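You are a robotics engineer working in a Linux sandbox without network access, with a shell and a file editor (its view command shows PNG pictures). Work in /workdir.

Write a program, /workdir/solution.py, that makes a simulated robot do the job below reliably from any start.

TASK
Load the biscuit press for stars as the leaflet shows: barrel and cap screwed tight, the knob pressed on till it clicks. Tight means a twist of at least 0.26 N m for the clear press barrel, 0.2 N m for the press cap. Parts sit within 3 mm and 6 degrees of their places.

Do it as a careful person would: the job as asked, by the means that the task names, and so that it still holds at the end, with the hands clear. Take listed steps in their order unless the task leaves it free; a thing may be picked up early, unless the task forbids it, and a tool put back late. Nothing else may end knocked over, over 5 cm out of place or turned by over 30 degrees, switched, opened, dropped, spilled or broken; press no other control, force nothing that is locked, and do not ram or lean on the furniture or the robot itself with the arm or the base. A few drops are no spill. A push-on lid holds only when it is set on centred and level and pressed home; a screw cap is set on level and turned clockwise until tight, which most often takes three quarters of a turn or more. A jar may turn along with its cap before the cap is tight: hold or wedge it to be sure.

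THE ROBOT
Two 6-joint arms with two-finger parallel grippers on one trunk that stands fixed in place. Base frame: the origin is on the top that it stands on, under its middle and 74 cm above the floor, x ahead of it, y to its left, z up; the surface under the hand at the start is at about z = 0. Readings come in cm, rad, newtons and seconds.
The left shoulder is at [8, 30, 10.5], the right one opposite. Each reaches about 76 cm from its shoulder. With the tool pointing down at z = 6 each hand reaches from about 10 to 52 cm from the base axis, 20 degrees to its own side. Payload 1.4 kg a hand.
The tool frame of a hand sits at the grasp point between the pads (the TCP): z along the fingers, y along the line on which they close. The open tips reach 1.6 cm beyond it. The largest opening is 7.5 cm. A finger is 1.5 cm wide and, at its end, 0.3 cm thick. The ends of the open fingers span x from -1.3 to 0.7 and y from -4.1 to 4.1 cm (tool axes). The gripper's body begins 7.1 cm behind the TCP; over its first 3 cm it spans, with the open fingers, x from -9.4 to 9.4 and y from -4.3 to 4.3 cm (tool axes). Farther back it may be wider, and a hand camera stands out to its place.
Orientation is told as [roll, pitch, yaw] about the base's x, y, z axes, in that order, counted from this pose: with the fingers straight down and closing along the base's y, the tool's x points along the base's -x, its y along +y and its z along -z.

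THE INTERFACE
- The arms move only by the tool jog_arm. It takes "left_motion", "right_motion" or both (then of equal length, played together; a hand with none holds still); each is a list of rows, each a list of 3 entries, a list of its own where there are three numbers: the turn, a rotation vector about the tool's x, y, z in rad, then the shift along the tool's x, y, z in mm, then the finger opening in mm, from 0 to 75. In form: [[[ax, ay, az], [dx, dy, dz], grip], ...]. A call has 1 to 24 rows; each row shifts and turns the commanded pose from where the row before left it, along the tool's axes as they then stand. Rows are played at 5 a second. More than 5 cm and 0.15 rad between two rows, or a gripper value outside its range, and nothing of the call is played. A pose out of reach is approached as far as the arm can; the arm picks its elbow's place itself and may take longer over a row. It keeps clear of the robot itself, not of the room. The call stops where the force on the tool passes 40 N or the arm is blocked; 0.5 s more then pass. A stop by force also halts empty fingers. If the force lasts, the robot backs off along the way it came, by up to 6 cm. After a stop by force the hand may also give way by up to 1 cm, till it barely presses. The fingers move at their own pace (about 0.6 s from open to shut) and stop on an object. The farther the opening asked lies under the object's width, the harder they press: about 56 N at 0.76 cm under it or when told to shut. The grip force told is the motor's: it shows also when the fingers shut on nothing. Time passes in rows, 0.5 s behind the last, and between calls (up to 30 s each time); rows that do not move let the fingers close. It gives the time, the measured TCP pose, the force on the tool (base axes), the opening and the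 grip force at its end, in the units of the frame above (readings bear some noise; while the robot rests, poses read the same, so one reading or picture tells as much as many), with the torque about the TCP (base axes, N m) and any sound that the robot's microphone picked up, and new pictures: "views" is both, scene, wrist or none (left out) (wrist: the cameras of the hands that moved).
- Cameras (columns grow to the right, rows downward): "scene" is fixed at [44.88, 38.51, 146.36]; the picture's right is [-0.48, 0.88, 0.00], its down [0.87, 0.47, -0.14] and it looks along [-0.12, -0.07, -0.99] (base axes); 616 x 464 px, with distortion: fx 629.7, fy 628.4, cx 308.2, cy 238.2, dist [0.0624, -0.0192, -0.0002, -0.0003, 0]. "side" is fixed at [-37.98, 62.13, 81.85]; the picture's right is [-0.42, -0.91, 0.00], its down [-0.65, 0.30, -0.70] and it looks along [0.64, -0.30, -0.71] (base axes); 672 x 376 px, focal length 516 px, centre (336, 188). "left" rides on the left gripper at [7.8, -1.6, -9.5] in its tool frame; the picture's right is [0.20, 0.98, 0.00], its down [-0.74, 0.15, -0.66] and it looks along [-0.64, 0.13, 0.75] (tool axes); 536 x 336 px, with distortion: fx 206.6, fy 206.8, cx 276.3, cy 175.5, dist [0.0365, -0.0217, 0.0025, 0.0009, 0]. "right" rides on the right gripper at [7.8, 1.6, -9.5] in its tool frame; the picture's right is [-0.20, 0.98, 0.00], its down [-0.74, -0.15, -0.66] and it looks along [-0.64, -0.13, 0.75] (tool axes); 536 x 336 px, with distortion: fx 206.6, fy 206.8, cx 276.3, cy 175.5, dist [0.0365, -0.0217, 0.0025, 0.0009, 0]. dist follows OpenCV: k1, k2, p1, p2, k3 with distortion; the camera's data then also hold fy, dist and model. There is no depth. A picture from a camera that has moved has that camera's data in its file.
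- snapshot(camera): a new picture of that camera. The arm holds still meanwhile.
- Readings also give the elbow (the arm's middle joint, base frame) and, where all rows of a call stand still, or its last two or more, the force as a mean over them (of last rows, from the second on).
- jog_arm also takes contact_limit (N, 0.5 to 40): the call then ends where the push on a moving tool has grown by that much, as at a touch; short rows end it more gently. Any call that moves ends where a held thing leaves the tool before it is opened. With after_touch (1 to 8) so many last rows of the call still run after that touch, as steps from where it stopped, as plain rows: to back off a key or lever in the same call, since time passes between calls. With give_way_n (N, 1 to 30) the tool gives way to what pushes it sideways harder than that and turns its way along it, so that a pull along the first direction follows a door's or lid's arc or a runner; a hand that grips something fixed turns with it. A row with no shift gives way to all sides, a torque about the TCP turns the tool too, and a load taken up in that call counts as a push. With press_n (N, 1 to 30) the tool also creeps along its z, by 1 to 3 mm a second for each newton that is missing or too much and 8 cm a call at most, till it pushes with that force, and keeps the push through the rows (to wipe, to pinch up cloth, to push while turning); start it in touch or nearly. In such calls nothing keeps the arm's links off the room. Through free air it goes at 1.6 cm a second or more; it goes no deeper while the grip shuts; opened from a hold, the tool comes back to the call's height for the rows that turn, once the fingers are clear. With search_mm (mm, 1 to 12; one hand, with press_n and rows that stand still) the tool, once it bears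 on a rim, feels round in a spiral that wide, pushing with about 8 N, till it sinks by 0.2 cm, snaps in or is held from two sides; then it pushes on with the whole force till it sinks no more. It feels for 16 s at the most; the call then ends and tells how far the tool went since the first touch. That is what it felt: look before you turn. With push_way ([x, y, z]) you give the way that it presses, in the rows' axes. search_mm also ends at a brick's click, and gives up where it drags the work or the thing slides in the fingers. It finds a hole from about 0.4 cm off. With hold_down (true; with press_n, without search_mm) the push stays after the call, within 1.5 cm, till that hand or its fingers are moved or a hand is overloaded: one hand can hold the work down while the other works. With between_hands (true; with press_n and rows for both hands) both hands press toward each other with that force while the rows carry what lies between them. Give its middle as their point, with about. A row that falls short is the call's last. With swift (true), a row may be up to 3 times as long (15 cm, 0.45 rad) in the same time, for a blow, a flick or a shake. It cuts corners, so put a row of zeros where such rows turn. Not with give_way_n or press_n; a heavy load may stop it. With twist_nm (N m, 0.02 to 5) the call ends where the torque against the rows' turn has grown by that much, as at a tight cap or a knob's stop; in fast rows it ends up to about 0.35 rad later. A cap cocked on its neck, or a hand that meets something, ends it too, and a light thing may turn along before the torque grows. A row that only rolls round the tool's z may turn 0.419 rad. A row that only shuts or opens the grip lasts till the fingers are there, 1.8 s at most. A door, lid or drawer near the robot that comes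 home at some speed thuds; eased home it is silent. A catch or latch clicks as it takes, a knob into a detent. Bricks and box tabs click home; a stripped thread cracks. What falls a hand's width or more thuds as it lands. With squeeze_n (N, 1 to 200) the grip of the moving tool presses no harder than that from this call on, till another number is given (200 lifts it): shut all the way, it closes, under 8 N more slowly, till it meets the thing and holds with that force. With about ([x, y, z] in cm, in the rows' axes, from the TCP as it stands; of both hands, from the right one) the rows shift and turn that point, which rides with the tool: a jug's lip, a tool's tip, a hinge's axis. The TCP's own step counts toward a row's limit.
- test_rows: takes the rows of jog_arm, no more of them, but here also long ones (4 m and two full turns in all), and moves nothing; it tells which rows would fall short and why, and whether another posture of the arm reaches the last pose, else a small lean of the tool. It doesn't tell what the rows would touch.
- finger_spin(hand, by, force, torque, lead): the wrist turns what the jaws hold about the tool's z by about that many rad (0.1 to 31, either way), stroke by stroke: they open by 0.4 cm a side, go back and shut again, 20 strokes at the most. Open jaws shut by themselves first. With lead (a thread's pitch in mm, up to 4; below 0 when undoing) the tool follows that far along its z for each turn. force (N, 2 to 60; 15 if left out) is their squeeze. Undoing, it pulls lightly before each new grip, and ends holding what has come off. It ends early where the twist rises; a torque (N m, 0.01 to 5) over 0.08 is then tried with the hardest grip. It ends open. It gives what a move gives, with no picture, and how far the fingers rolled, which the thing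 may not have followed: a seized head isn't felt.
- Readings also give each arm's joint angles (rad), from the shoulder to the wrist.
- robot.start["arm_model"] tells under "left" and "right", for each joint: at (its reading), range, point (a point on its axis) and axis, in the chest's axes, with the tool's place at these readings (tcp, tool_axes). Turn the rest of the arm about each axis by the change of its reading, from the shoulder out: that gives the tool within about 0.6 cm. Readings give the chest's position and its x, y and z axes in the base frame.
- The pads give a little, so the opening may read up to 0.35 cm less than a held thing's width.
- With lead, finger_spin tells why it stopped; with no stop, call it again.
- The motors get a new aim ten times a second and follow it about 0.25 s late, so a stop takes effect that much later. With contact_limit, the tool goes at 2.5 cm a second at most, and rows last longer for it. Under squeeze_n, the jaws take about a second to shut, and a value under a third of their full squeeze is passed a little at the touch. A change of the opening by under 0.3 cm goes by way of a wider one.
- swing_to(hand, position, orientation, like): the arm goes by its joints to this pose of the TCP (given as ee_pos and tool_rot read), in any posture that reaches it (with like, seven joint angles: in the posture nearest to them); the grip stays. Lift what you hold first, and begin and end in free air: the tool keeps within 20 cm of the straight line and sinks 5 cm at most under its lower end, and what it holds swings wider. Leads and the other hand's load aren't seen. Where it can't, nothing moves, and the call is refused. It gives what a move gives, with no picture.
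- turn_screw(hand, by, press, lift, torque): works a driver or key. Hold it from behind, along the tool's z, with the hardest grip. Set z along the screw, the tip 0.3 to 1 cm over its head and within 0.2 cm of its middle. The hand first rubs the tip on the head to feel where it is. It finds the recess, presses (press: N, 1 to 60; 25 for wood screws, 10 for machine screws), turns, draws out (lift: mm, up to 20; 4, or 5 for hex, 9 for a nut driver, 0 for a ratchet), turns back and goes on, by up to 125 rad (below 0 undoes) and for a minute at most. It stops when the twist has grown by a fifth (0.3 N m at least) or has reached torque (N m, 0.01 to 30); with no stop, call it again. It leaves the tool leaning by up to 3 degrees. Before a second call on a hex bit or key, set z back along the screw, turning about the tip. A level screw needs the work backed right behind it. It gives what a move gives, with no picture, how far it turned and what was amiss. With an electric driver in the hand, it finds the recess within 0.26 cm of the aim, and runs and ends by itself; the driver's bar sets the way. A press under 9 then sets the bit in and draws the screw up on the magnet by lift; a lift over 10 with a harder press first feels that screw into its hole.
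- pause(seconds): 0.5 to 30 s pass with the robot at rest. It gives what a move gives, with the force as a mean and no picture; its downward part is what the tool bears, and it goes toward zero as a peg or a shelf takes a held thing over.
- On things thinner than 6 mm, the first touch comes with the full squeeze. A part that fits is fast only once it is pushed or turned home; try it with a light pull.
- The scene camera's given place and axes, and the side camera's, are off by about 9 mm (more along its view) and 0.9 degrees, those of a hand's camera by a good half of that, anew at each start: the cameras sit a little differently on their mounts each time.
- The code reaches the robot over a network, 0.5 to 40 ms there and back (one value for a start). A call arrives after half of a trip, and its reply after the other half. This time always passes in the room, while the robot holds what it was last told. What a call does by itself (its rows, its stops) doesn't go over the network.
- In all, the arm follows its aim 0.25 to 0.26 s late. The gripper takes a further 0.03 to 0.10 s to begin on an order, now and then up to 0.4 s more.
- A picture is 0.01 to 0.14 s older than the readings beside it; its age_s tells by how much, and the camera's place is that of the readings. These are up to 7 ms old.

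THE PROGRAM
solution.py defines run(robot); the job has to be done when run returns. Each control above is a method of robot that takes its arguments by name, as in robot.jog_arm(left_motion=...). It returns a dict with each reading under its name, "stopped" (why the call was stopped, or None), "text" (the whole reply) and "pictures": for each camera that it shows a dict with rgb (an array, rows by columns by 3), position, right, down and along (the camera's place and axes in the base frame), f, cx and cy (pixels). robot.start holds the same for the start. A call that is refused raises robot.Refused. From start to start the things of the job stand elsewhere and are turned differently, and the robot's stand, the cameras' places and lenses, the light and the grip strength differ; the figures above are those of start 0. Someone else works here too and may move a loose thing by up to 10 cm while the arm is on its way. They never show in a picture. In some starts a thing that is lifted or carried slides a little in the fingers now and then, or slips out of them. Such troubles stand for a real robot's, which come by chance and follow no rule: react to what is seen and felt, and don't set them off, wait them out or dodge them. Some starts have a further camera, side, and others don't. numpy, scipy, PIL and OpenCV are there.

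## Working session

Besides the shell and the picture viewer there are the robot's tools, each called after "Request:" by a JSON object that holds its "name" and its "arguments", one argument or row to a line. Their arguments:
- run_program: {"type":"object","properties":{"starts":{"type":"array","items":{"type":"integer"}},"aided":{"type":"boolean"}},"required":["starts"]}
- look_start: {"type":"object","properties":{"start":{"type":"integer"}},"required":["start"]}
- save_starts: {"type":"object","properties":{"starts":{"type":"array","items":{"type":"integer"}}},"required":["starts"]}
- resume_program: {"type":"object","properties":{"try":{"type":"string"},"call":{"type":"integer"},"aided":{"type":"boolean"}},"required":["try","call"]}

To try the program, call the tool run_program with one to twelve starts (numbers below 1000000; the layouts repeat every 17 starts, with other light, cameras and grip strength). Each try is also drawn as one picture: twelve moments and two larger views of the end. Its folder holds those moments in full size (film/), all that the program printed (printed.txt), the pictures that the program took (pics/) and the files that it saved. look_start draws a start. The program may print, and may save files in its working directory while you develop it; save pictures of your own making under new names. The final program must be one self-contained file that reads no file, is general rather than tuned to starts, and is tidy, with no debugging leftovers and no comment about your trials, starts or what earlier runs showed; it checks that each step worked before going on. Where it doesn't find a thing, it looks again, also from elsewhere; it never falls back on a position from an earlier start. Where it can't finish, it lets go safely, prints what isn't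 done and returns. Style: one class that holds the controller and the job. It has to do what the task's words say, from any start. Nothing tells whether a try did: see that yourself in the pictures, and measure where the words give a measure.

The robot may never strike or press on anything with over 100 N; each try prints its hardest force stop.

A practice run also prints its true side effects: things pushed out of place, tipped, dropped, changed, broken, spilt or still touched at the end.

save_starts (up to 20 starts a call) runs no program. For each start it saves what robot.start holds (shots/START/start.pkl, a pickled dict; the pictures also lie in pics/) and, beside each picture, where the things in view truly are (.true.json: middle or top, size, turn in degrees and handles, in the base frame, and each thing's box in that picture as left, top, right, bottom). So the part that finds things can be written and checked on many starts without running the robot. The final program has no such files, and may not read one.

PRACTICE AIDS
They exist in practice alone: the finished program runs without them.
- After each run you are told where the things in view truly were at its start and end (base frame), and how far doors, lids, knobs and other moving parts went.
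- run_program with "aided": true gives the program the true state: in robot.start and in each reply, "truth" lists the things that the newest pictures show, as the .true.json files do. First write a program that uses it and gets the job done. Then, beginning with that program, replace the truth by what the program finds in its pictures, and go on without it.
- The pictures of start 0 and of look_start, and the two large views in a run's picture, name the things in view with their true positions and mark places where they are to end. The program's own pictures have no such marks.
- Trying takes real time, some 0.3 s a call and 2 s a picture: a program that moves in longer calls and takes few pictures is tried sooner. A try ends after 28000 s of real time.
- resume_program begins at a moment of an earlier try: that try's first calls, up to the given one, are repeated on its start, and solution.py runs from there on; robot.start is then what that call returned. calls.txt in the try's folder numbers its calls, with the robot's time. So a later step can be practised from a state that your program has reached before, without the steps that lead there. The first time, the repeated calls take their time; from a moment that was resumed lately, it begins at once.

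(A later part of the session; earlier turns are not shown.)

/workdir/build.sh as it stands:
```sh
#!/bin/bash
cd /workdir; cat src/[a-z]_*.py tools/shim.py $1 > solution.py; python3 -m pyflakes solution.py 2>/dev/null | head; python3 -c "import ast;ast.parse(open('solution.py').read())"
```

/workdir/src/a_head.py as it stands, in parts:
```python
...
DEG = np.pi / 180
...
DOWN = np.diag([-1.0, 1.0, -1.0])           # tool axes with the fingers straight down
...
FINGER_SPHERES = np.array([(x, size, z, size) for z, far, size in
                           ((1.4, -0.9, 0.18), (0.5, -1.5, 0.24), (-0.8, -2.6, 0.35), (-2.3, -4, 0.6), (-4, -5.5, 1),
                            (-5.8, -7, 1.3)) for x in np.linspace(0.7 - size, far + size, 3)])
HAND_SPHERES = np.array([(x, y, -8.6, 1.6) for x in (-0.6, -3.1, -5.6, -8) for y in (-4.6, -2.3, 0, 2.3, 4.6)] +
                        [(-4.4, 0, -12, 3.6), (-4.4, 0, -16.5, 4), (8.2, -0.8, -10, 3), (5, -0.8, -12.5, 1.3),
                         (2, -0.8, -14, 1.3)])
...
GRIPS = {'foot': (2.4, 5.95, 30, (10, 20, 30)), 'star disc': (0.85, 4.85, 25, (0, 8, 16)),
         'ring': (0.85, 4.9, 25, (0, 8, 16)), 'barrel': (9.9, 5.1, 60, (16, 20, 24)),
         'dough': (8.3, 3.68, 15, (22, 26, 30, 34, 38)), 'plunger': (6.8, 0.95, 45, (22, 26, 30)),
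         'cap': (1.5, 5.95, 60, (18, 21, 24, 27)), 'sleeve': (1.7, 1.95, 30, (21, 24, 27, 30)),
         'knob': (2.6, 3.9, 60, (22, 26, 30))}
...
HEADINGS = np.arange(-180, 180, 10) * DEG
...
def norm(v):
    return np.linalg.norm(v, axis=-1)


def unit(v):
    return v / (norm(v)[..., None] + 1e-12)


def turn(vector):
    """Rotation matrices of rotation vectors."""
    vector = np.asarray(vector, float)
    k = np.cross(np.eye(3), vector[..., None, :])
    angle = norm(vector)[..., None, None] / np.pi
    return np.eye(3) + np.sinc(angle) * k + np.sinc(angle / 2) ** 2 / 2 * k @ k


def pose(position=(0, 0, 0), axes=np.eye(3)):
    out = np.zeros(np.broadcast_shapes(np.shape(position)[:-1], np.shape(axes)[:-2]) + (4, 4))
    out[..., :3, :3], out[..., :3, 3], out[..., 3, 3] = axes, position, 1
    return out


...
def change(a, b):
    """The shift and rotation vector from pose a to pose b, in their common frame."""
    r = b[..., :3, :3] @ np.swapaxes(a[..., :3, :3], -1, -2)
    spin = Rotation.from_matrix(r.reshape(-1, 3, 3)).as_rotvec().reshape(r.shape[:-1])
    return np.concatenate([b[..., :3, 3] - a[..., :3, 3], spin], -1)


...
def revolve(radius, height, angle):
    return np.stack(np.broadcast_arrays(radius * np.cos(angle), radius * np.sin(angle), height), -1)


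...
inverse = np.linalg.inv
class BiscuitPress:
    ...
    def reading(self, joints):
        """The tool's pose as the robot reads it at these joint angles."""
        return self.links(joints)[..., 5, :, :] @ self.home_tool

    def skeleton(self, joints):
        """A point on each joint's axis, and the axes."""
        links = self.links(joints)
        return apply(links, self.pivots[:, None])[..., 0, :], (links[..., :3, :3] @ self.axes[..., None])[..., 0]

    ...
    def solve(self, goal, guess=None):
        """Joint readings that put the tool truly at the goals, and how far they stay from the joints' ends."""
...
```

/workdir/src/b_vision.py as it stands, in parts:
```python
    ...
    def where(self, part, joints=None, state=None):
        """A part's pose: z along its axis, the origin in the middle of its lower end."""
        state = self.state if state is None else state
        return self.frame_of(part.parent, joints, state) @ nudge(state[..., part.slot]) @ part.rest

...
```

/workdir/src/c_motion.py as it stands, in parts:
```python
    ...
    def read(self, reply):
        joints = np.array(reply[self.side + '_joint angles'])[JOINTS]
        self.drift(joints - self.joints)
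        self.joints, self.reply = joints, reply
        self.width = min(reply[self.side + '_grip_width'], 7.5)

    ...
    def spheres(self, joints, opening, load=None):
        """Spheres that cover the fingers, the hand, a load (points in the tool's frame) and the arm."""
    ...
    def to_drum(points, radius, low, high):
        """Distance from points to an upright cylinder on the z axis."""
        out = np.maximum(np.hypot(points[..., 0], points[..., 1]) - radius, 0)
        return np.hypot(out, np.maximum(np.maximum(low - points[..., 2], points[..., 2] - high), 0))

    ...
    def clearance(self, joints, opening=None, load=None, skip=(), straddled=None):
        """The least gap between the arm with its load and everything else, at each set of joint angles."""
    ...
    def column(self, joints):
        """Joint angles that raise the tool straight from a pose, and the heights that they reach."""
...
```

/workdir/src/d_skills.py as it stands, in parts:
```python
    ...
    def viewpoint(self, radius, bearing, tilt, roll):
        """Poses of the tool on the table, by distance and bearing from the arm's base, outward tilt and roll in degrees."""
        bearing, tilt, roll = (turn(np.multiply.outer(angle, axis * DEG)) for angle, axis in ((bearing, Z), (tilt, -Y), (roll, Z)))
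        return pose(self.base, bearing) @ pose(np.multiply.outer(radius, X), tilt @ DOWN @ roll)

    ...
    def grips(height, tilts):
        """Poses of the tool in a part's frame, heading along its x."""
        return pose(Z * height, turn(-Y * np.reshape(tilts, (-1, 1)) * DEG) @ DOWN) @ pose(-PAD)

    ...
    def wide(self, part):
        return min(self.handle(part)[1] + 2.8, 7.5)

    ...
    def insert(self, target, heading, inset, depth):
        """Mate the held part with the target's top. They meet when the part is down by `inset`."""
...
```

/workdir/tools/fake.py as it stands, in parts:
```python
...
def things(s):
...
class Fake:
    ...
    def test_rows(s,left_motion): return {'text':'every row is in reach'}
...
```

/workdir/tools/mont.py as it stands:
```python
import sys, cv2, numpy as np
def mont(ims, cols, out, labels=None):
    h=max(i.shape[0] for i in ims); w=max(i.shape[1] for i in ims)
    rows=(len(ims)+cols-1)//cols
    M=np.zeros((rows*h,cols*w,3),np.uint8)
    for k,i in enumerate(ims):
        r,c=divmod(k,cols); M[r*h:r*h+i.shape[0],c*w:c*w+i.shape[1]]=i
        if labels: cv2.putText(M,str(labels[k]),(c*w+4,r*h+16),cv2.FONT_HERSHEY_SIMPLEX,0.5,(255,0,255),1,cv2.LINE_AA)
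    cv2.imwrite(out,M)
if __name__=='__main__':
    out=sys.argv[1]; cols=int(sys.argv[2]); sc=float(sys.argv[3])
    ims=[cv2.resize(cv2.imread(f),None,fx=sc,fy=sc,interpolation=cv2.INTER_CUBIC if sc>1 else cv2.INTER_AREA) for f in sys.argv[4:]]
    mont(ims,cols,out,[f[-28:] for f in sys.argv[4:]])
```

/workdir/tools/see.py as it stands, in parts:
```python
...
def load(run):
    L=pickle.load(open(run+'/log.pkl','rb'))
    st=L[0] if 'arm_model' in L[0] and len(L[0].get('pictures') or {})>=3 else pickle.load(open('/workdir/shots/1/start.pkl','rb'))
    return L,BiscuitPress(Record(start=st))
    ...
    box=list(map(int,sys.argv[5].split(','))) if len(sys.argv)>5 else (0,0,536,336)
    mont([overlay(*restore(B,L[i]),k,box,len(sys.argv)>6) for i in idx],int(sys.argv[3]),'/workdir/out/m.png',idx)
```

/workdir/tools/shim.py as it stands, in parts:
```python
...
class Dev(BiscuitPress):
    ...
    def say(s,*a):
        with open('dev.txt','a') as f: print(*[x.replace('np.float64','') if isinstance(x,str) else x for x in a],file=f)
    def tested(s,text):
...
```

View /workdir/runs/027_start3/film.png

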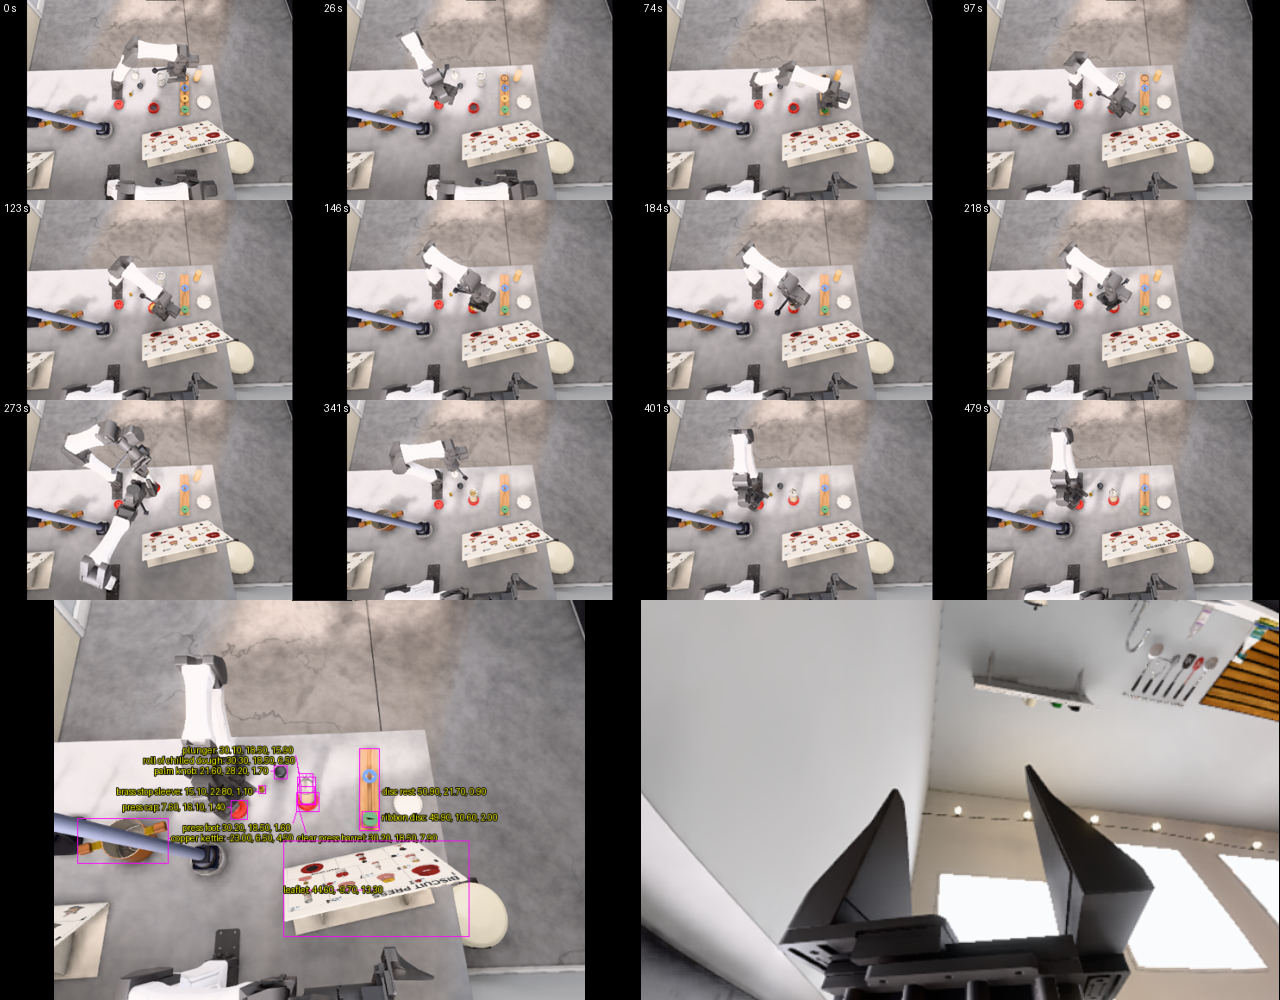

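```bash
cd /workdir; cat > exp9.py <<'E'
SEED=False
def experiment(d):
    rng=np.random.default_rng(0); out=[]; r=d.robot.r; t0=time.time()
    while len(out)<420:
        rad=rng.uniform(9.5,18); b=rng.uniform(-110,40)*DEG; pos=d.base+revolve(rad,0,b); w=rng.choice([3.5,7.5])
        R=turn(Z*rng.uniform(-np.pi,np.pi))@turn(-Y*rng.uniform(0,32)*DEG)@DOWN
        zs=np.arange(17,0.9,-1.0); q,room=d.solve(pose(pos+zs[:,None]*Z,R)); ok=room>0.03
        if ok.sum()<6 or not ok[-1] or d.clearance(q[ok],w).min()>3.9 or d.clearance(q[ok],w).min()<-2.5: continue
        q=q[ok]; P=d.reading(np.vstack([np.linspace(d.joints,q[0],5)[:-1],q])); steps=change(np.eye(4),inverse(P[:-1])@P[1:])
        try: o=r.test_rows(left_motion=[[s[3:].tolist(),(s[:3]*10).tolist(),10*float(w)] for s in steps])
        except r.Refused as e: print(e); continue
        out.append((q,w,o['text']))
    pickle.dump(out,open('o.pkl','wb')); print(time.time()-t0)
E
./build.sh exp9.py
```

```text
(no output)
```

Request:
{"name": "run_program", "arguments": {
  "starts": [1],
  "aided": true
}}

```text
start 1: the program ran to its end; ended at 12 s after 420 calls; force stops 0; side effects: none; picture: runs/028_start1/film.png
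truly, at the start (base frame, cm): press foot middle [36.0, 27.3, 1.6], turned -130.0 degrees; star disc middle [50.0, 19.6, 2.0], turned 178.0 degrees; sealing ring middle [50.5, 34.3, 2.0], turned 178.0 degrees; roll of chilled dough middle [66.8, 1.9, 4.5], turned -164.0 degrees; plunger middle [24.8, 30.7, 5.0], turned -170.0 degrees; brass stop sleeve middle [33.3, 35.7, 1.1], turned -46.0 degrees; clear press barrel middle [21.7, 22.5, 5.5], turned -151.0 degrees; press cap middle [33.5, 8.9, 1.4], turned 53.0 degrees; palm knob middle [12.4, 18.6, 1.7], turned -52.0 degrees; clover disc middle [50.3, 26.9, 2.0], turned 178.0 degrees; disc rest middle [50.2, 23.3, 0.9], turned 88.0 degrees; leaflet middle [39.8, -13.1, 13.3], turned -168.0 degrees; ribbon disc middle [49.8, 12.2, 2.0], turned 178.0 degrees; dough dish middle [63.0, 15.5, 0.5], turned -180.0 degrees
truly, at the end (base frame, cm): press foot middle [36.0, 27.3, 1.6], turned -130.0 degrees; star disc middle [50.0, 19.6, 2.0], turned 178.0 degrees; sealing ring middle [50.5, 34.3, 2.0], turned 178.0 degrees; roll of chilled dough middle [66.8, 1.9, 4.5], turned -164.0 degrees; plunger middle [24.8, 30.7, 5.0], turned -170.0 degrees; brass stop sleeve middle [33.3, 35.7, 1.1], turned -46.0 degrees; clear press barrel middle [21.7, 22.5, 5.5], turned -151.0 degrees; press cap middle [33.5, 8.9, 1.4], turned 53.0 degrees; palm knob middle [12.4, 18.6, 1.7], turned -52.0 degrees; clover disc middle [50.3, 26.9, 2.0], turned 178.0 degrees; disc rest middle [50.2, 23.3, 0.9], turned 88.0 degrees; leaflet middle [39.8, -13.1, 13.3], turned -168.0 degrees; ribbon disc middle [49.8, 12.2, 2.0], turned 178.0 degrees; dough dish middle [63.0, 15.5, 0.5], turned -180.0 degrees
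115.77071404457092
```

```bash
cd /workdir; cat > /tmp/s2.py <<'E'
import sys,re; sys.path.insert(0,'/workdir/tools')
from see import *
np.set_printoptions(precision=2,suppress=True,linewidth=220)
L,B=load('runs/028_start1'); D=pickle.load(open('runs/028_start1/o.pkl','rb'))
Q=[];W=[];Bad=[];first=[]
for q,w,t in D:
    bad=np.zeros(len(q)+4,bool)
    if 'every row' not in t:
        for n in re.findall(r'\d+',t.split('(')[0]): bad[int(n)-1]=True
    if bad[:4].any(): continue
    bad=bad[4:]; Q+=list(q); W+=[w]*len(q); Bad+=list(bad); first+=list(np.r_[True,~np.maximum.accumulate(bad)[:-1]])
Q,W,Bad,first=map(np.array,(Q,W,Bad,first))
if __name__=='__main__':
    for q,w,t in D[:22]: print(len(q)+4,w,t[:230])
    print(len(Q),Bad.mean(),first.mean())
    g=np.array([B.clearance(q,w) for q,w in zip(Q,W)])
    for w in (3.5,7.5):
        print(w,[(a,round(Bad[m].mean(),2),m.sum()) for a in np.arange(-2,4.1,0.5) if (m:=(W==w)&(g>=a)&(g<a+.5)).any()])
E
python3 /tmp/s2.py | sed 's/np.float64//g;s/np.int64//g'
```

```text
17 3.5 every row is in reach
18 7.5 every row is in reach
15 3.5 left hand would fall short: row 7, 8, 9, 10, 11, 12, 13, 14 (row 7: the arm would meet the robot's body; short by 0.6 cm and 0.0 rad; no clear posture reaches the last pose from here; it does with the tool turned by [0.349, 0.349,
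20 7.5 every row is in reach
18 3.5 left hand would fall short: row 14, 15, 16, 17 (row 14: the arm would meet the robot's body; short by 1.2 cm and 0.0 rad; another posture of the arm reaches the last pose)
21 7.5 left hand would fall short: row 14, 15, 16, 17, 18, 19, 20 (row 14: the arm would meet the robot's body; short by 0.6 cm and 0.0 rad; no clear posture reaches the last pose from here; it does with the tool turned by [-0.14, 0.209,
19 7.5 left hand would fall short: row 18 (row 18: the arm would meet the robot's body; short by 0.6 cm and 0.0 rad; no clear posture reaches the last pose from here; it does with the tool turned by [0.209, 0.122, -0.122] rad about the b
17 3.5 left hand would fall short: row 4, 5, 6, 7, 8, 9, 10, 11, 12, 13, 14, 15, 16 (row 4: the arm would meet the robot's body; short by 0.4 cm and 0.035 rad; no clear posture reaches the last pose from here)
21 7.5 left hand would fall short: row 16, 17, 18, 19, 20 (row 16: the arm would meet the robot's body; short by 0.5 cm and 0.0 rad; no clear posture reaches the last pose from here; it does with the tool turned by [0.14, 0.436, -0.262] 
20 3.5 left hand would fall short: row 14, 15, 16, 17, 18, 19 (row 14: the arm would meet the robot's body; short by 0.8 cm and 0.0 rad; another posture of the arm reaches the last pose)
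21 3.5 every row is in reach
15 7.5 every row is in reach
16 7.5 left hand would fall short: row 4, 5, 6, 7, 8, 9, 10, 11, 12, 13, 14, 15 (row 4: the arm would meet the robot's body; short by 1.0 cm and 0.035 rad; no clear posture reaches the last pose from here; it does with the tool turned by
21 3.5 every row is in reach
17 7.5 left hand would fall short: row 12, 13, 14, 15, 16 (row 12: the arm would meet the robot's body; short by 1.1 cm and 0.0 rad; another posture of the arm reaches the last pose)
20 3.5 left hand would fall short: row 19 (row 19: the arm would meet the robot's body; short by 0.4 cm and 0.0 rad; no clear posture reaches the last pose from here; it does with the tool turned by [-0.017, -0.262, 0.0] rad about the ba
21 7.5 left hand would fall short: row 20 (row 20: the arm would meet the robot's body; short by 1.3 cm and 0.0 rad; no clear posture reaches the last pose from here; it does with the tool turned by [0.175, 0.192, 0.0] rad about the base
16 7.5 left hand would fall short: row 12, 13, 14, 15 (row 12: the arm would meet the robot's body; short by 0.6 cm and 0.0 rad; another posture of the arm reaches the last pose)
21 7.5 left hand would fall short: row 16, 17, 18, 19, 20 (row 16: the arm would meet the robot's body; short by 1.3 cm and 0.0 rad; no clear posture reaches the last pose from here; it does with the tool turned by [-0.262, -0.017, -0.05
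18 7.5 left hand would fall short: row 11, 12, 13, 14, 15, 16, 17 (row 11: the arm would meet the robot's body; short by 0.5 cm and 0.0 rad; no clear posture reaches the last pose from here)
18 7.5 every row is in reach
16 3.5 left hand would fall short: row 6, 7, 8, 9, 10, 11, 12, 13, 14, 15 (row 6: the arm would meet the robot's body; short by 0.9 cm and 0.0 rad; no clear posture reaches the last pose from here; it does with the tool turned by [0.035,
5660 0.22809187279151943 0.7719081272084806
3.5 [((-2.0), (0.49), (81)), ((-1.5), (0.43), (97)), ((-1.0), (0.27), (278)), ((-0.5), (0.49), (138)), ((0.0), (0.46), (219)), ((0.5), (0.54), (122)), ((1.0), (0.36), (224)), ((1.5), (0.37), (154)), ((2.0), (0.22), (243)), ((2.5), (0.16), (174)), ((3.0), (0.02), (175)), ((3.5), (0.02), (124)), ((4.0), (0.01), (642))]
7.5 [((-2.0), (0.66), (85)), ((-1.5), (0.68), (85)), ((-1.0), (0.26), (264)), ((-0.5), (0.79), (104)), ((0.0), (0.43), (310)), ((0.5), (0.54), (160)), ((1.0), (0.22), (291)), ((1.5), (0.15), (196)), ((2.0), (0.07), (234)), ((2.5), (0.05), (182)), ((3.0), (0.01), (199)), ((3.5), (0.01), (130)), ((4.0), (0.0), (643))]
```

```bash
cd /workdir; sed -i 's/bad\[int(n)-1\]=True/bad[int(n)]=True/' /tmp/s2.py; cat > /tmp/s3.py <<'E'
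__name__='x'; exec(open('/tmp/s2.py').read())
from scipy.optimize import minimize
Q,W,Bad=Q[first],W[first],Bad[first]; print(len(Q),Bad.sum())
n=2*len(FINGER_SPHERES)+len(HAND_SPHERES)
def geo(fixed=None):
    C=np.zeros((len(Q),n,3))
    for w in (3.5,7.5): c,r=B.spheres(Q[W==w],fixed or w); C[W==w]=c[:,:n]
    return C,r[:n]
P,A=B.skeleton(Q); sh,el=P[:,1],P[:,2]; up=unit(el-sh); fw=unit((sh-B.base)*[1,1,0]); print(B.pivots)
grp=np.r_[[0]*36,[1]*20,2,2,3,4,4]
def gap(p,C,r):
    r=r+np.r_[p[0],0,p[1],p[2],p[3]][grp]
    own=C-sh[:,None]; al=np.clip((own*up[:,None]).sum(-1),0,26)[...,None]
    g1=norm(own-al*up[:,None])-p[4]
    g2=B.to_drum(C-B.base,p[5],0,p[6]); 
    c=sh+p[7]*fw+p[8]*Z; g3=norm(C-c[:,None])-p[9]
    g=np.stack([g1,g2,g3])-r
    return g.min((0,2)),g
for fixed in (None,7.5):
  C,r=geo(fixed)
  def loss(p):
    g=gap(p,C,r)[0]; return np.logaddexp(0,np.where(Bad,g,-g)/0.25).dot(np.where(Bad,3,1))
  res=minimize(loss,[0,0,0,0,5,6,10,0,0,6.5],method='Powell',options=dict(maxfev=1500)); p=res.x; g,G=gap(p,C,r)
  print(fixed,p,res.fun); print(' bad gaps',np.percentile(g[Bad],[0,10,50,90,97,100]),'ok gaps',np.percentile(g[~Bad],[0,1,3,10]))
  k=G[:,Bad].transpose(1,0,2).reshape(Bad.sum(),-1).argmin(1); import collections; print(collections.Counter(zip(k//n,grp[k%n])))
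E
python3 /tmp/s3.py | sed 's/np.float64//g;s/np.int64//g'
```

```text
4626 257
[[ 6.   30.01  6.42]
 [ 8.   29.99 10.51]
 [19.26 29.89 34.39]
 [44.47 29.67 35.13]
 [48.32 29.64 27.67]
 [44.32 29.65 24.2 ]]
None [-1.08 -4.87 -2.93 -8.27  6.09 14.14  6.47 -4.03  1.57  7.57] 1655.9077204239504
 bad gaps [-2.21 -1.08 -0.08  0.84  0.97  1.42] ok gaps [-1.92 -0.87 -0.34  0.08]
Counter({((0), (1)): 94, ((0), (0)): 66, ((1), (0)): 54, ((0), (3)): 38, ((2), (3)): 3, ((1), (3)): 1, ((2), (1)): 1})
7.5 [  0.18   4.27  -1.87   1.39   5.17 -20.01  10.     6.44 -27.03 -19.51] 2023.6935697513445
 bad gaps [-2.56 -1.33 -0.44  1.75  2.85  3.97] ok gaps [-2.33 -0.76 -0.33  0.35]
Counter({((0), (0)): 168, ((0), (3)): 35, ((0), (2)): 34, ((0), (4)): 17, ((0), (1)): 3})
```

```bash
cd /workdir; cat > /tmp/s4.py <<'E'
__name__='x'; exec(open('/tmp/s2.py').read())
import matplotlib; matplotlib.use('Agg'); import matplotlib.pyplot as plt
fig,ax=plt.subplots(2,3,figsize=(16,10))
for q,w,t in D:
    bad=[int(n) for n in re.findall(r'\d+',t.split('(')[0])] if 'every row' not in t else []
    T=B.reading(q[-1]); d=T[:3,3]-B.base; r=norm(d[:2]); u=unit(d*[1,1,0]); rad=np.arcsin(T[:3,2]@u)/DEG; k=int(w>5)
    z=B.reading(q[max(bad[0]-4,0)])[2,3] if bad else 0
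    c='g' if not bad else 'b' if z<3.5 else 'r'
    ax[k,0].scatter(r,q[-1,5],c=c,s=14); ax[k,1].scatter(r,rad,c=c,s=14); ax[k,2].scatter(*T[:2,3],c=c,s=14)
for k in (0,1): ax[k,0].set_title('r vs roll w=%s'%(3.5,7.5)[k]); ax[k,1].set_title('r vs outward tilt'); ax[k,2].set_aspect(1)
plt.tight_layout(); plt.savefig('out/m.png',dpi=85)
E
python3 /tmp/s4.py
```

```text
Traceback (most recent call last):
  File "/tmp/s4.py", line 2, in <module>
    import matplotlib; matplotlib.use('Agg'); import matplotlib.pyplot as plt
    ^^^^^^^^^^^^^^^^^
ModuleNotFoundError: No module named 'matplotlib'
```

View /workdir/out/m.png

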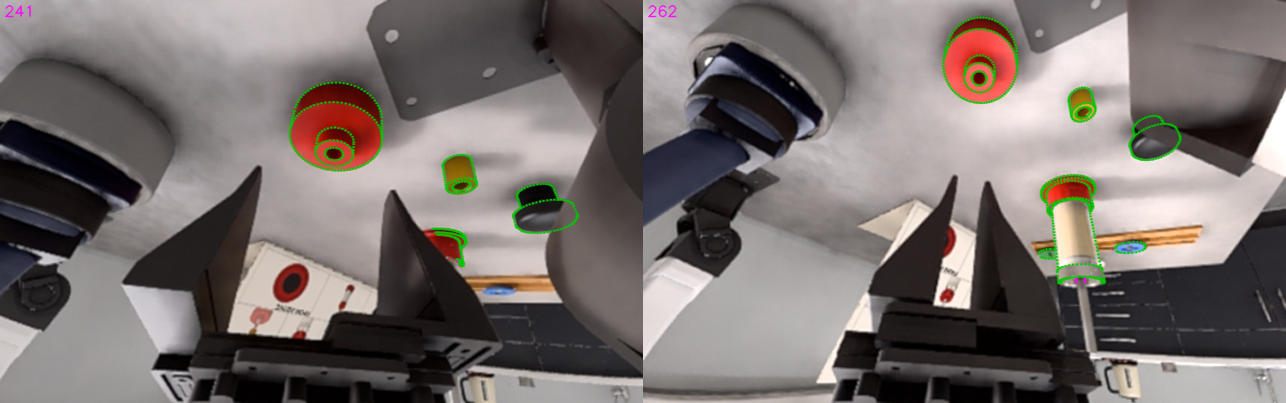

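```bash
cd /workdir; cat > /tmp/s5.py <<'E'
__name__='x'; exec(open('/tmp/s2.py').read())
from scipy.optimize import differential_evolution,minimize
import collections
Q,W,Bad=Q[first],W[first],Bad[first]
# keep the rows near a boundary and a sample of the others
keep=Bad|np.roll(Bad,-1)|np.roll(Bad,-2)|(np.arange(len(Q))%3==0); Q,W,Bad=Q[keep],W[keep],Bad[keep]
n=2*len(FINGER_SPHERES)+len(HAND_SPHERES)
C=np.zeros((len(Q),n,3))
for w in (3.5,7.5): c,r=B.spheres(Q[W==w],w); C[W==w]=c[:,:n]
r=r[:n]; P,A=B.skeleton(Q); sh,el=P[:,1],P[:,2]; up=unit(el-sh); fw=unit((sh-B.base)*[1,1,0]); lat=np.cross(Z,fw)
loc=np.stack([((C-B.base)*fw[:,None]).sum(-1),((C-B.base)*lat[:,None]).sum(-1),C[...,2]],-1)
own=C-sh[:,None]; al=np.clip((own*up[:,None]).sum(-1),0,26)[...,None]; du=norm(own-al*up[:,None])
grp=np.r_[[0]*36,[1]*20,2,2,3,4,4]
def gap(p):
    rr=r+np.r_[0,p[0],p[0],p[1],p[1]][grp]
    g1=du-p[2]
    g2=B.to_drum(C-B.base,p[3],0,p[4])
    g3=np.hypot(np.maximum(np.hypot(loc[...,0]-p[5],loc[...,2]-p[6])-1,0),np.maximum(np.abs(loc[...,1]-p[9])-p[7],0))-p[8]
    g4=norm(np.maximum(np.abs(C-B.base)-[3.6,10,1],0))-p[10]
    g=np.stack([g1,g2,g3,g4])-rr
    return g.min((0,2)),g
def loss(p):
    g=gap(p)[0]; return np.minimum(np.logaddexp(0,np.where(Bad,g,-g)/0.25),8).dot(np.where(Bad,2,1))
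bd=[(-2,2),(-3,2),(2,7),(3,9),(4,14),(-1,4),(8,13),(0,5),(2,8),(-3,3),(0,5)]
res=differential_evolution(loss,bd,maxiter=22,popsize=6,polish=False,seed=0); res=minimize(loss,res.x,method='Powell',bounds=bd,options=dict(maxfev=700)) if 1 else res
p=res.x; g,G=gap(p); print(len(Q),p,res.fun); print(' bad gaps',np.percentile(g[Bad],[0,10,50,90,97,100]),'ok gaps',np.percentile(g[~Bad],[0,1,3,10]))
k=G[:,Bad].transpose(1,0,2).reshape(Bad.sum(),-1).argmin(1); print(collections.Counter(zip(k//n,grp[k%n])))
E
time python3 /tmp/s5.py | sed 's/np.float64//g;s/np.int64//g'
```

```text
2017 [ 0.94 -1.7   5.05  4.42 14.    0.17 12.16  2.46  2.81  1.96  3.91] 1155.244906180526
 bad gaps [-3.72 -1.39 -0.24  0.71  1.03  1.38] ok gaps [-3.61 -1.53 -1.   -0.11]
Counter({((0), (1)): 74, ((3), (0)): 70, ((0), (0)): 66, ((0), (3)): 37, ((2), (3)): 6, ((3), (3)): 4})
real	0m30.486s
user	0m25.931s
sys	0m4.318s
```

```bash
cd /workdir; python3 - <<'E'
import sys; sys.argv=['x']; exec(open('/workdir/tools/fake.py').read().split("if __name__")[0])
near=[]
for n in range(17):
    T=things(n)
    for k in GRIPS:
        c=T[k]['centre']; r=np.hypot(c[0]-6,c[1]-30)
        if r<18.5: near.append((n,k,c[0],c[1])); print(n,k,c[:2],round(r,1))
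open('/workdir/exp9.py','w').write('''SEED=False
NEAR=%r
def experiment(d):
    out=[]; r=d.robot.r
    for n,k,x,y in NEAR:
        if np.hypot(x-6,y-30)>16: continue
        part=d.parts[k]; w=d.wide(part); tilts=np.arange(0,41,8); goals=pose([x,y,0],turn(HEADINGS[:,None,None]*Z))@d.grips(GRIPS[k][0],tilts)
        q,room=d.solve(goals)
        for i,j in np.argwhere(room>0.03):
            col=d.column(q[i,j])[0][:11][::-1]; gap=d.clearance(col,w,straddled=part).min()
            if gap<-1: continue
            P=d.reading(np.vstack([np.linspace(d.joints,col[0],5)[:-1],col])); steps=change(np.eye(4),inverse(P[:-1])@P[1:])
            o=r.test_rows(left_motion=[[s[3:].tolist(),(s[:3]*10).tolist(),10*float(w)] for s in steps])
            out.append((n,k,HEADINGS[i]/DEG,tilts[j],col,w,gap,o['text']))
    pickle.dump(out,open('o.pkl','wb')); print(len(out))
'''%near)
E
./build.sh exp9.py
```

```text
0 sleeve [10.4, 14.2] 16.4
1 barrel [21.7, 22.5] 17.4
1 knob [12.4, 18.6] 13.1
2 plunger [16.2, 17.6] 16.1
2 cap [20.6, 38.2] 16.7
3 plunger [18.0, 36.5] 13.6
3 cap [7.6, 16.1] 14.0
3 sleeve [15.1, 22.8] 11.6
3 knob [21.6, 28.2] 15.7
4 foot [20.4, 35.2] 15.3
5 plunger [18.9, 38.1] 15.2
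5 cap [6.1, 12.2] 17.8
6 sleeve [11.7, 17.6] 13.6
7 cap [23.4, 30.7] 17.4
8 barrel [23.1, 24.0] 18.1
8 knob [22.2, 34.0] 16.7
9 barrel [16.4, 23.6] 12.2
10 sleeve [11.8, 15.4] 15.7
10 knob [21.2, 34.1] 15.7
11 knob [20.6, 35.1] 15.5
12 plunger [19.3, 17.5] 18.3
13 cap [21.5, 32.4] 15.7
14 knob [14.2, 22.1] 11.4
15 cap [6.0, 13.3] 16.7
15 sleeve [20.0, 22.2] 16.0
16 cap [20.1, 23.0] 15.7
```

Request:
{"name": "run_program", "arguments": {
  "starts": [1],
  "aided": true
}}

```text
start 1: the program ran to its end; ended at 100 s after 1365 calls; force stops 0; side effects: none; picture: runs/029_start1/film.png
truly, at the start (base frame, cm): press foot middle [36.0, 27.3, 1.6], turned -130.0 degrees; star disc middle [50.0, 19.6, 2.0], turned 178.0 degrees; sealing ring middle [50.5, 34.3, 2.0], turned 178.0 degrees; roll of chilled dough middle [66.8, 1.9, 4.5], turned -164.0 degrees; plunger middle [24.8, 30.7, 5.0], turned -170.0 degrees; brass stop sleeve middle [33.3, 35.7, 1.1], turned -46.0 degrees; clear press barrel middle [21.7, 22.5, 5.5], turned -151.0 degrees; press cap middle [33.5, 8.9, 1.4], turned 53.0 degrees; palm knob middle [12.4, 18.6, 1.7], turned -52.0 degrees; clover disc middle [50.3, 26.9, 2.0], turned 178.0 degrees; disc rest middle [50.2, 23.3, 0.9], turned 88.0 degrees; leaflet middle [39.8, -13.1, 13.3], turned -168.0 degrees; ribbon disc middle [49.8, 12.2, 2.0], turned 178.0 degrees; dough dish middle [63.0, 15.5, 0.5], turned -180.0 degrees
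truly, at the end (base frame, cm): press foot middle [36.0, 27.3, 1.6], turned -130.0 degrees; star disc middle [50.0, 19.6, 2.0], turned 178.0 degrees; sealing ring middle [50.5, 34.3, 2.0], turned 178.0 degrees; roll of chilled dough middle [66.8, 1.9, 4.5], turned -164.0 degrees; plunger middle [24.8, 30.7, 5.0], turned -170.0 degrees; brass stop sleeve middle [33.3, 35.7, 1.1], turned -46.0 degrees; clear press barrel middle [21.7, 22.5, 5.5], turned -151.0 degrees; press cap middle [33.5, 8.9, 1.4], turned 53.0 degrees; palm knob middle [12.4, 18.6, 1.7], turned -52.0 degrees; clover disc middle [50.3, 26.9, 2.0], turned 178.0 degrees; disc rest middle [50.2, 23.3, 0.9], turned 88.0 degrees; leaflet middle [39.8, -13.1, 13.3], turned -168.0 degrees; ribbon disc middle [49.8, 12.2, 2.0], turned 178.0 degrees; dough dish middle [63.0, 15.5, 0.5], turned -180.0 degrees
1365
```

```bash
cd /workdir; cat > /tmp/s6.py <<'E'
import pickle,re,numpy as np,collections
D=pickle.load(open('/workdir/runs/029_start1/o.pkl','rb'))
G=collections.defaultdict(dict)
for n,k,h,t,col,w,gap,text in D:
    bad=[int(x) for x in re.findall(r'\d+',text.split('(')[0])] if 'every row' not in text else []
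    G[n,k][round(h),t]=(not bad,gap,len(col)+3-bad[0] if bad else None)
for key,g in G.items():
    ok=sum(v[0] for v in g.values()); print(key,ok,'of',len(g))
    if ok<0.8*len(g):
        hs=sorted({h for h,t in g}); print('    ',' '.join(f'{h:4d}' for h in hs))
        for t in (0,8,16,24,32,40):
            if any((h,t) in g for h in hs): print(f'  {t:2d}',' '.join('    ' if (h,t) not in g else f'{g[h,t][1]:4.1f}' if g[h,t][0] else f'  x{min(g[h,t][2],9)}' for h in hs))
E
python3 /tmp/s6.py
```

```text
(1, 'knob') 15 of 87
     -180 -170 -160 -150 -140 -130 -120 -110 -100  -30  -20  -10    0   10   20   30   40   50   60
   0   x3   x2   x2   x2   x2   x2   x2   x2   x2  0.0  1.5  2.8  2.1  1.6   x2   x2   x2   x3   x3
   8   x3   x2   x2   x2   x2   x2   x2   x2   x2 -0.4  1.3  1.8  1.3   x1   x2   x2   x2   x2   x3
  16        x1   x2   x2   x2   x2   x2   x2   x2 -0.5  1.3  0.8   x1   x2   x2   x2   x2   x2     
  24             x2   x2   x2   x3   x3   x2   x2 -0.5  0.2   x1   x2   x2   x2   x2   x2          
  32                  x2   x2   x3   x3   x3   x3 -0.4   x1   x2   x3   x3   x2                    
  40                            x3   x4             x2             x3   x3                         
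(3, 'plunger') 84 of 98
(3, 'cap') 4 of 91
     -180 -170 -160 -150 -140 -130 -120  -60  -50  -40  -30  -20  -10    0   10   20   30   40  150  160  170
   0   x3   x3   x3   x3   x3   x3   x3 -0.5  0.9  2.4   x3   x3   x3   x3   x3   x3   x3   x4   x4   x3   x3
   8   x3   x3   x3   x3   x3   x3   x2       0.5   x1   x3   x3   x3   x3   x3   x3   x3             x3   x3
  16   x3   x3   x3   x3   x3   x3   x2        x0   x1   x3   x3   x3   x3   x3   x3                       x3
  24   x3   x3   x3   x3   x3   x3   x3        x1   x2   x3   x3   x3   x3   x3                              
  32        x3   x3   x3   x3   x3   x4        x1   x2   x3   x3   x3   x3                                   
  40             x3   x3   x3   x3   x5        x1   x2   x3   x3   x3                                        
(3, 'sleeve') 3 of 47
     -150 -140 -130 -120 -110 -100  -90  -80    0   10   20   30   40   50   60   70
   0        x5   x4   x4   x4   x3   x1       0.0  1.5   x3   x4   x4   x4   x4     
   8        x4   x4   x4   x4   x4   x3       0.0   x2   x4   x4   x5   x4   x4   x5
  16   x6   x4   x4   x5             x4   x2   x1   x3   x4        x5   x4   x4   x4
  24             x4   x5                                           x5   x4   x4     
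  32                  x4                                           x5               
(3, 'knob') 91 of 101
(4, 'foot') 94 of 102
(5, 'plunger') 103 of 105
(6, 'sleeve') 14 of 87
     -180 -170 -160 -150 -140 -130 -120 -110 -100  -40  -30  -20  -10    0   10   20   30   40   50   60  170
   0   x3   x2   x3   x3   x3   x3   x3   x3   x3 -0.5  1.0  2.5  2.9  2.3   x3   x3   x3   x3   x3   x4   x4
   8   x2   x2   x3   x3   x3   x3   x3   x3            0.7  2.4  2.0   x0   x2   x3   x3   x3   x3          
  16        x2   x3   x3   x3   x3   x3   x3            0.6  1.5  1.1   x1   x2   x3   x3   x3               
  24             x3   x3   x3   x3   x3   x3   x3       0.6  0.6   x1   x2   x2   x3   x3                    
  32                  x3   x3   x3   x3   x3            0.1   x2   x2   x3   x2   x3                         
  40                       x3   x4   x4   x3             x2   x3   x3   x3   x2                              
(9, 'barrel') 88 of 93
(10, 'sleeve') 34 of 104
     -180 -170 -160 -150 -140 -130 -120 -110 -100  -90  -60  -50  -40  -30  -20  -10    0   10   20   30   40   50   60  170
   0   x1   x1   x1   x0   x0   x0  3.4  1.9  0.5   x1 -0.9  0.2  1.5  2.9  3.7  3.7  3.7  3.7   x0   x0   x0   x0   x2   x1
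   8   x1   x1   x0   x0   x0   x0   x0  1.4   x1           -0.9  0.7  2.5  3.6  3.6  3.6   x0   x0   x0   x0   x0        x0
  16   x0   x0   x0   x0   x0   x0   x0   x0   x2                 0.4  2.3  3.4  3.1   x0   x0   x0   x0   x0               
  24        x0   x0   x0   x0   x1   x1   x0   x3                 0.1  2.2  2.5  2.5   x0   x1   x1   x0                    
  32            2.4  2.4   x0   x1   x1   x1   x4                -0.1  2.0  1.8   x0   x1   x1   x1                         
  40                 0.6   x0   x1   x1   x1                     -0.3  0.6   x0   x1   x1   x1                              
(10, 'knob') 90 of 100
(11, 'knob') 96 of 101
(13, 'cap') 94 of 102
(14, 'knob') 4 of 47
     -150 -140 -130 -120 -110 -100  -90  -10    0   10   20   30   40   50   60
   0        x4   x4   x4   x3   x2   x2 -0.8  0.7   x1   x3   x4   x4   x4   x5
   8   x5   x4   x4   x4   x4   x3   x2 -0.8   x0   x3   x4   x4   x4   x4   x5
  16   x5   x4   x4   x5             x3 -0.7   x2   x3             x4   x4   x4
  24        x4   x4                       x2                       x4   x5     
  32                  x4                                           x3          
(16, 'cap') 89 of 100
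```

```bash
cd /workdir; cat > exp9.py <<'E'
SEED=False
def experiment(d):
    out=[]; r=d.robot.r; rs=np.arange(19.5,8.9,-0.5)
    for w,b,z,tilt in [(w,b,z,0) for w in (2,7.5) for b in (0,-45,-90) for z in (1.8,4.5)]+[(2,-45,1.8,-4),(2,-45,1.8,10),(2,-45,8,10),(4.5,-45,1.8,0)]:
        for roll in range(-110,111,10):
            q,room=d.solve(pose(Z*z)@d.viewpoint(rs,rs*0+b,rs*0+tilt,rs*0+roll)); q=q[:np.cumprod(room>0.003).sum()]
            if len(q)<2: continue
            P=d.reading(np.vstack([np.linspace(d.joints,q[0],3)[:-1],q])); steps=change(np.eye(4),inverse(P[:-1])@P[1:])
            t=r.test_rows(left_motion=[[s[3:].tolist(),(s[:3]*10).tolist(),10*float(w)] for s in steps])['text']
            out.append((w,b,z,tilt,roll,q,t))
    pickle.dump(out,open('o.pkl','wb')); print(len(out))
E
./build.sh exp9.py
```

```text
(no output)
```

Request:
{"name": "run_program", "arguments": {
  "starts": [1],
  "aided": true
}}

```text
start 1: the program ran to its end; ended at 8 s after 368 calls; force stops 0; side effects: none; picture: runs/030_start1/film.png
truly, at the start (base frame, cm): press foot middle [36.0, 27.3, 1.6], turned -130.0 degrees; star disc middle [50.0, 19.6, 2.0], turned 178.0 degrees; sealing ring middle [50.5, 34.3, 2.0], turned 178.0 degrees; roll of chilled dough middle [66.8, 1.9, 4.5], turned -164.0 degrees; plunger middle [24.8, 30.7, 5.0], turned -170.0 degrees; brass stop sleeve middle [33.3, 35.7, 1.1], turned -46.0 degrees; clear press barrel middle [21.7, 22.5, 5.5], turned -151.0 degrees; press cap middle [33.5, 8.9, 1.4], turned 53.0 degrees; palm knob middle [12.4, 18.6, 1.7], turned -52.0 degrees; clover disc middle [50.3, 26.9, 2.0], turned 178.0 degrees; disc rest middle [50.2, 23.3, 0.9], turned 88.0 degrees; leaflet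 middle [39.8, -13.1, 13.3], turned -168.0 degrees; ribbon disc middle [49.8, 12.2, 2.0], turned 178.0 degrees; dough dish middle [63.0, 15.5, 0.5], turned -180.0 degrees
truly, at the end (base frame, cm): press foot middle [36.0, 27.3, 1.6], turned -130.0 degrees; star disc middle [50.0, 19.6, 2.0], turned 178.0 degrees; sealing ring middle [50.5, 34.3, 2.0], turned 178.0 degrees; roll of chilled dough middle [66.8, 1.9, 4.5], turned -164.0 degrees; plunger middle [24.8, 30.7, 5.0], turned -170.0 degrees; brass stop sleeve middle [33.3, 35.7, 1.1], turned -46.0 degrees; clear press barrel middle [21.7, 22.5, 5.5], turned -151.0 degrees; press cap middle [33.5, 8.9, 1.4], turned 53.0 degrees; palm knob middle [12.4, 18.6, 1.7], turned -52.0 degrees; clover disc middle [50.3, 26.9, 2.0], turned 178.0 degrees; disc rest middle [50.2, 23.3, 0.9], turned 88.0 degrees; leaflet middle [39.8, -13.1, 13.3], turned -168.0 degrees; ribbon disc middle [49.8, 12.2, 2.0], turned 178.0 degrees; dough dish middle [63.0, 15.5, 0.5], turned -180.0 degrees
368
```

```bash
cd /workdir; python3 - <<'E'
import pickle,re,numpy as np,collections,glob
D=pickle.load(open(sorted(glob.glob('runs/*_start1/o.pkl'))[-1],'rb')); G=collections.defaultdict(dict)
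for w,b,z,tilt,roll,q,t in D:
    bad=[int(x) for x in re.findall(r'\d+',t.split('(')[0])] if 'every row' not in t else []
    G[w,b,z,tilt][roll]='%4.1f%s'%(19.5-0.5*((bad[0]-3) if bad else len(q)-1),' ' if 'meet' in t else '*')
print(' '*20,''.join('%5d'%r for r in range(-110,111,10)))
for k,g in G.items(): print('%-21s'%str(k),''.join(g.get(r,'     ') for r in range(-110,111,10)))
E
```

```text
                      -110 -100  -90  -80  -70  -60  -50  -40  -30  -20  -10    0   10   20   30   40   50   60   70   80   90  100  110
(2, 0, 1.8, 0)        14.0 13.5 13.0 13.0 12.5 11.5 10.5  9.0*10.5 12.5 15.0 16.5 16.5 16.5 15.5 13.5 12.0 11.5 12.5 12.5 12.5 13.0 14.0 
(2, 0, 4.5, 0)        14.0 13.5 13.0 13.0 12.5 12.0 11.0  9.5  9.0*10.5 13.5 15.5 16.0 15.5 15.0 13.0 11.0 12.0 13.0 13.0 13.0 13.5 14.0 
(2, -45, 1.8, 0)      14.0 13.5 13.0 13.0 12.5 12.0 10.5  9.0*10.5 12.5 15.0 16.5 16.5 16.5 15.5 13.5 14.0 14.0 13.5 14.0 15.0 16.0 16.5 
(2, -45, 4.5, 0)      14.0 13.5 13.0 13.0 12.5 12.0 11.0  9.5  9.0*10.5 13.5 15.5 16.0 15.5 15.0 13.0 12.5 12.5 13.0 13.0 13.5 13.5 14.0 
(2, -90, 1.8, 0)      17.5 17.0 17.0 17.0 16.5 16.0 15.0 14.0 13.0 20.0 20.0 20.0 20.0 20.0 20.0 20.0 20.0 20.0 20.0 20.0 20.0 17.0 17.5 
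(2, -90, 4.5, 0)      16.5 16.0 16.0 16.0 16.0 15.5 14.5 13.5 13.0 12.0 20.0 20.0 20.0 15.5 15.0 13.5 20.0 20.0 20.0 20.0 16.0 16.0 16.5 
(7.5, 0, 1.8, 0)      14.0 13.5 13.0 13.0 12.5 11.5 10.5  9.0*10.5 12.5 15.0 16.5 16.5 16.5 15.5 13.5 12.0 11.5 12.5 12.5 12.5 13.0 14.0 
(7.5, 0, 4.5, 0)      14.0 13.5 13.0 13.0 12.5 12.0 11.0  9.5  9.0*10.5 13.5 15.5 16.0 15.5 15.0 13.0 11.0 12.0 13.0 13.0 13.0 13.5 14.0 
(7.5, -45, 1.8, 0)    14.0 13.5 13.0 13.0 12.5 12.0 10.5  9.0*10.5 12.5 15.0 16.5 16.5 16.5 15.5 13.5 14.0 14.0 13.5 14.0 15.0 16.0 16.5 
(7.5, -45, 4.5, 0)    14.0 13.5 13.0 13.0 12.5 12.0 11.0  9.5  9.0*10.5 13.5 15.5 16.0 15.5 15.0 13.0 12.5 12.5 13.0 13.0 13.5 13.5 14.0 
(7.5, -90, 1.8, 0)    17.5 17.0 17.0 17.0 16.5 16.0 15.0 14.0 13.0 20.0 20.0 20.0 20.0 20.0 20.0 20.0 20.0 20.0 20.0 20.0 20.0 17.0 17.5 
(7.5, -90, 4.5, 0)    16.5 16.0 16.0 16.0 16.0 15.5 14.5 13.5 13.0 12.0 20.0 20.0 20.0 15.5 15.0 13.5 20.0 20.0 20.0 20.0 16.0 16.0 16.5 
(2, -45, 1.8, -4)     13.5 13.0 12.5 12.5 12.0 11.5 10.0  9.0* 9.0*11.5 14.0 15.5 16.0 15.5 15.0 13.0 13.5 13.5 13.5 14.0 14.5 15.5 15.5 
(2, -45, 1.8, 10)     15.0 14.5 13.5 13.5 13.0 12.5 11.5 11.0 13.0 15.0 17.5 18.5 18.5 18.5 17.5 16.0 15.0 15.0 15.0 15.0 16.0 17.5 19.0 
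(2, -45, 8, 10)       14.5 13.5 13.5 13.5 13.0 12.5 11.5 10.5  9.5  9.0*13.0 15.5 16.0 15.5 15.0 13.0 11.5 12.5 13.0 13.5 13.0 13.5 14.5 
(4.5, -45, 1.8, 0)    14.0 13.5 13.0 13.0 12.5 12.0 10.5  9.0*10.5 12.5 15.0 16.5 16.5 16.5 15.5 13.5 14.0 14.0 13.5 14.0 15.0 16.0 16.5 
```

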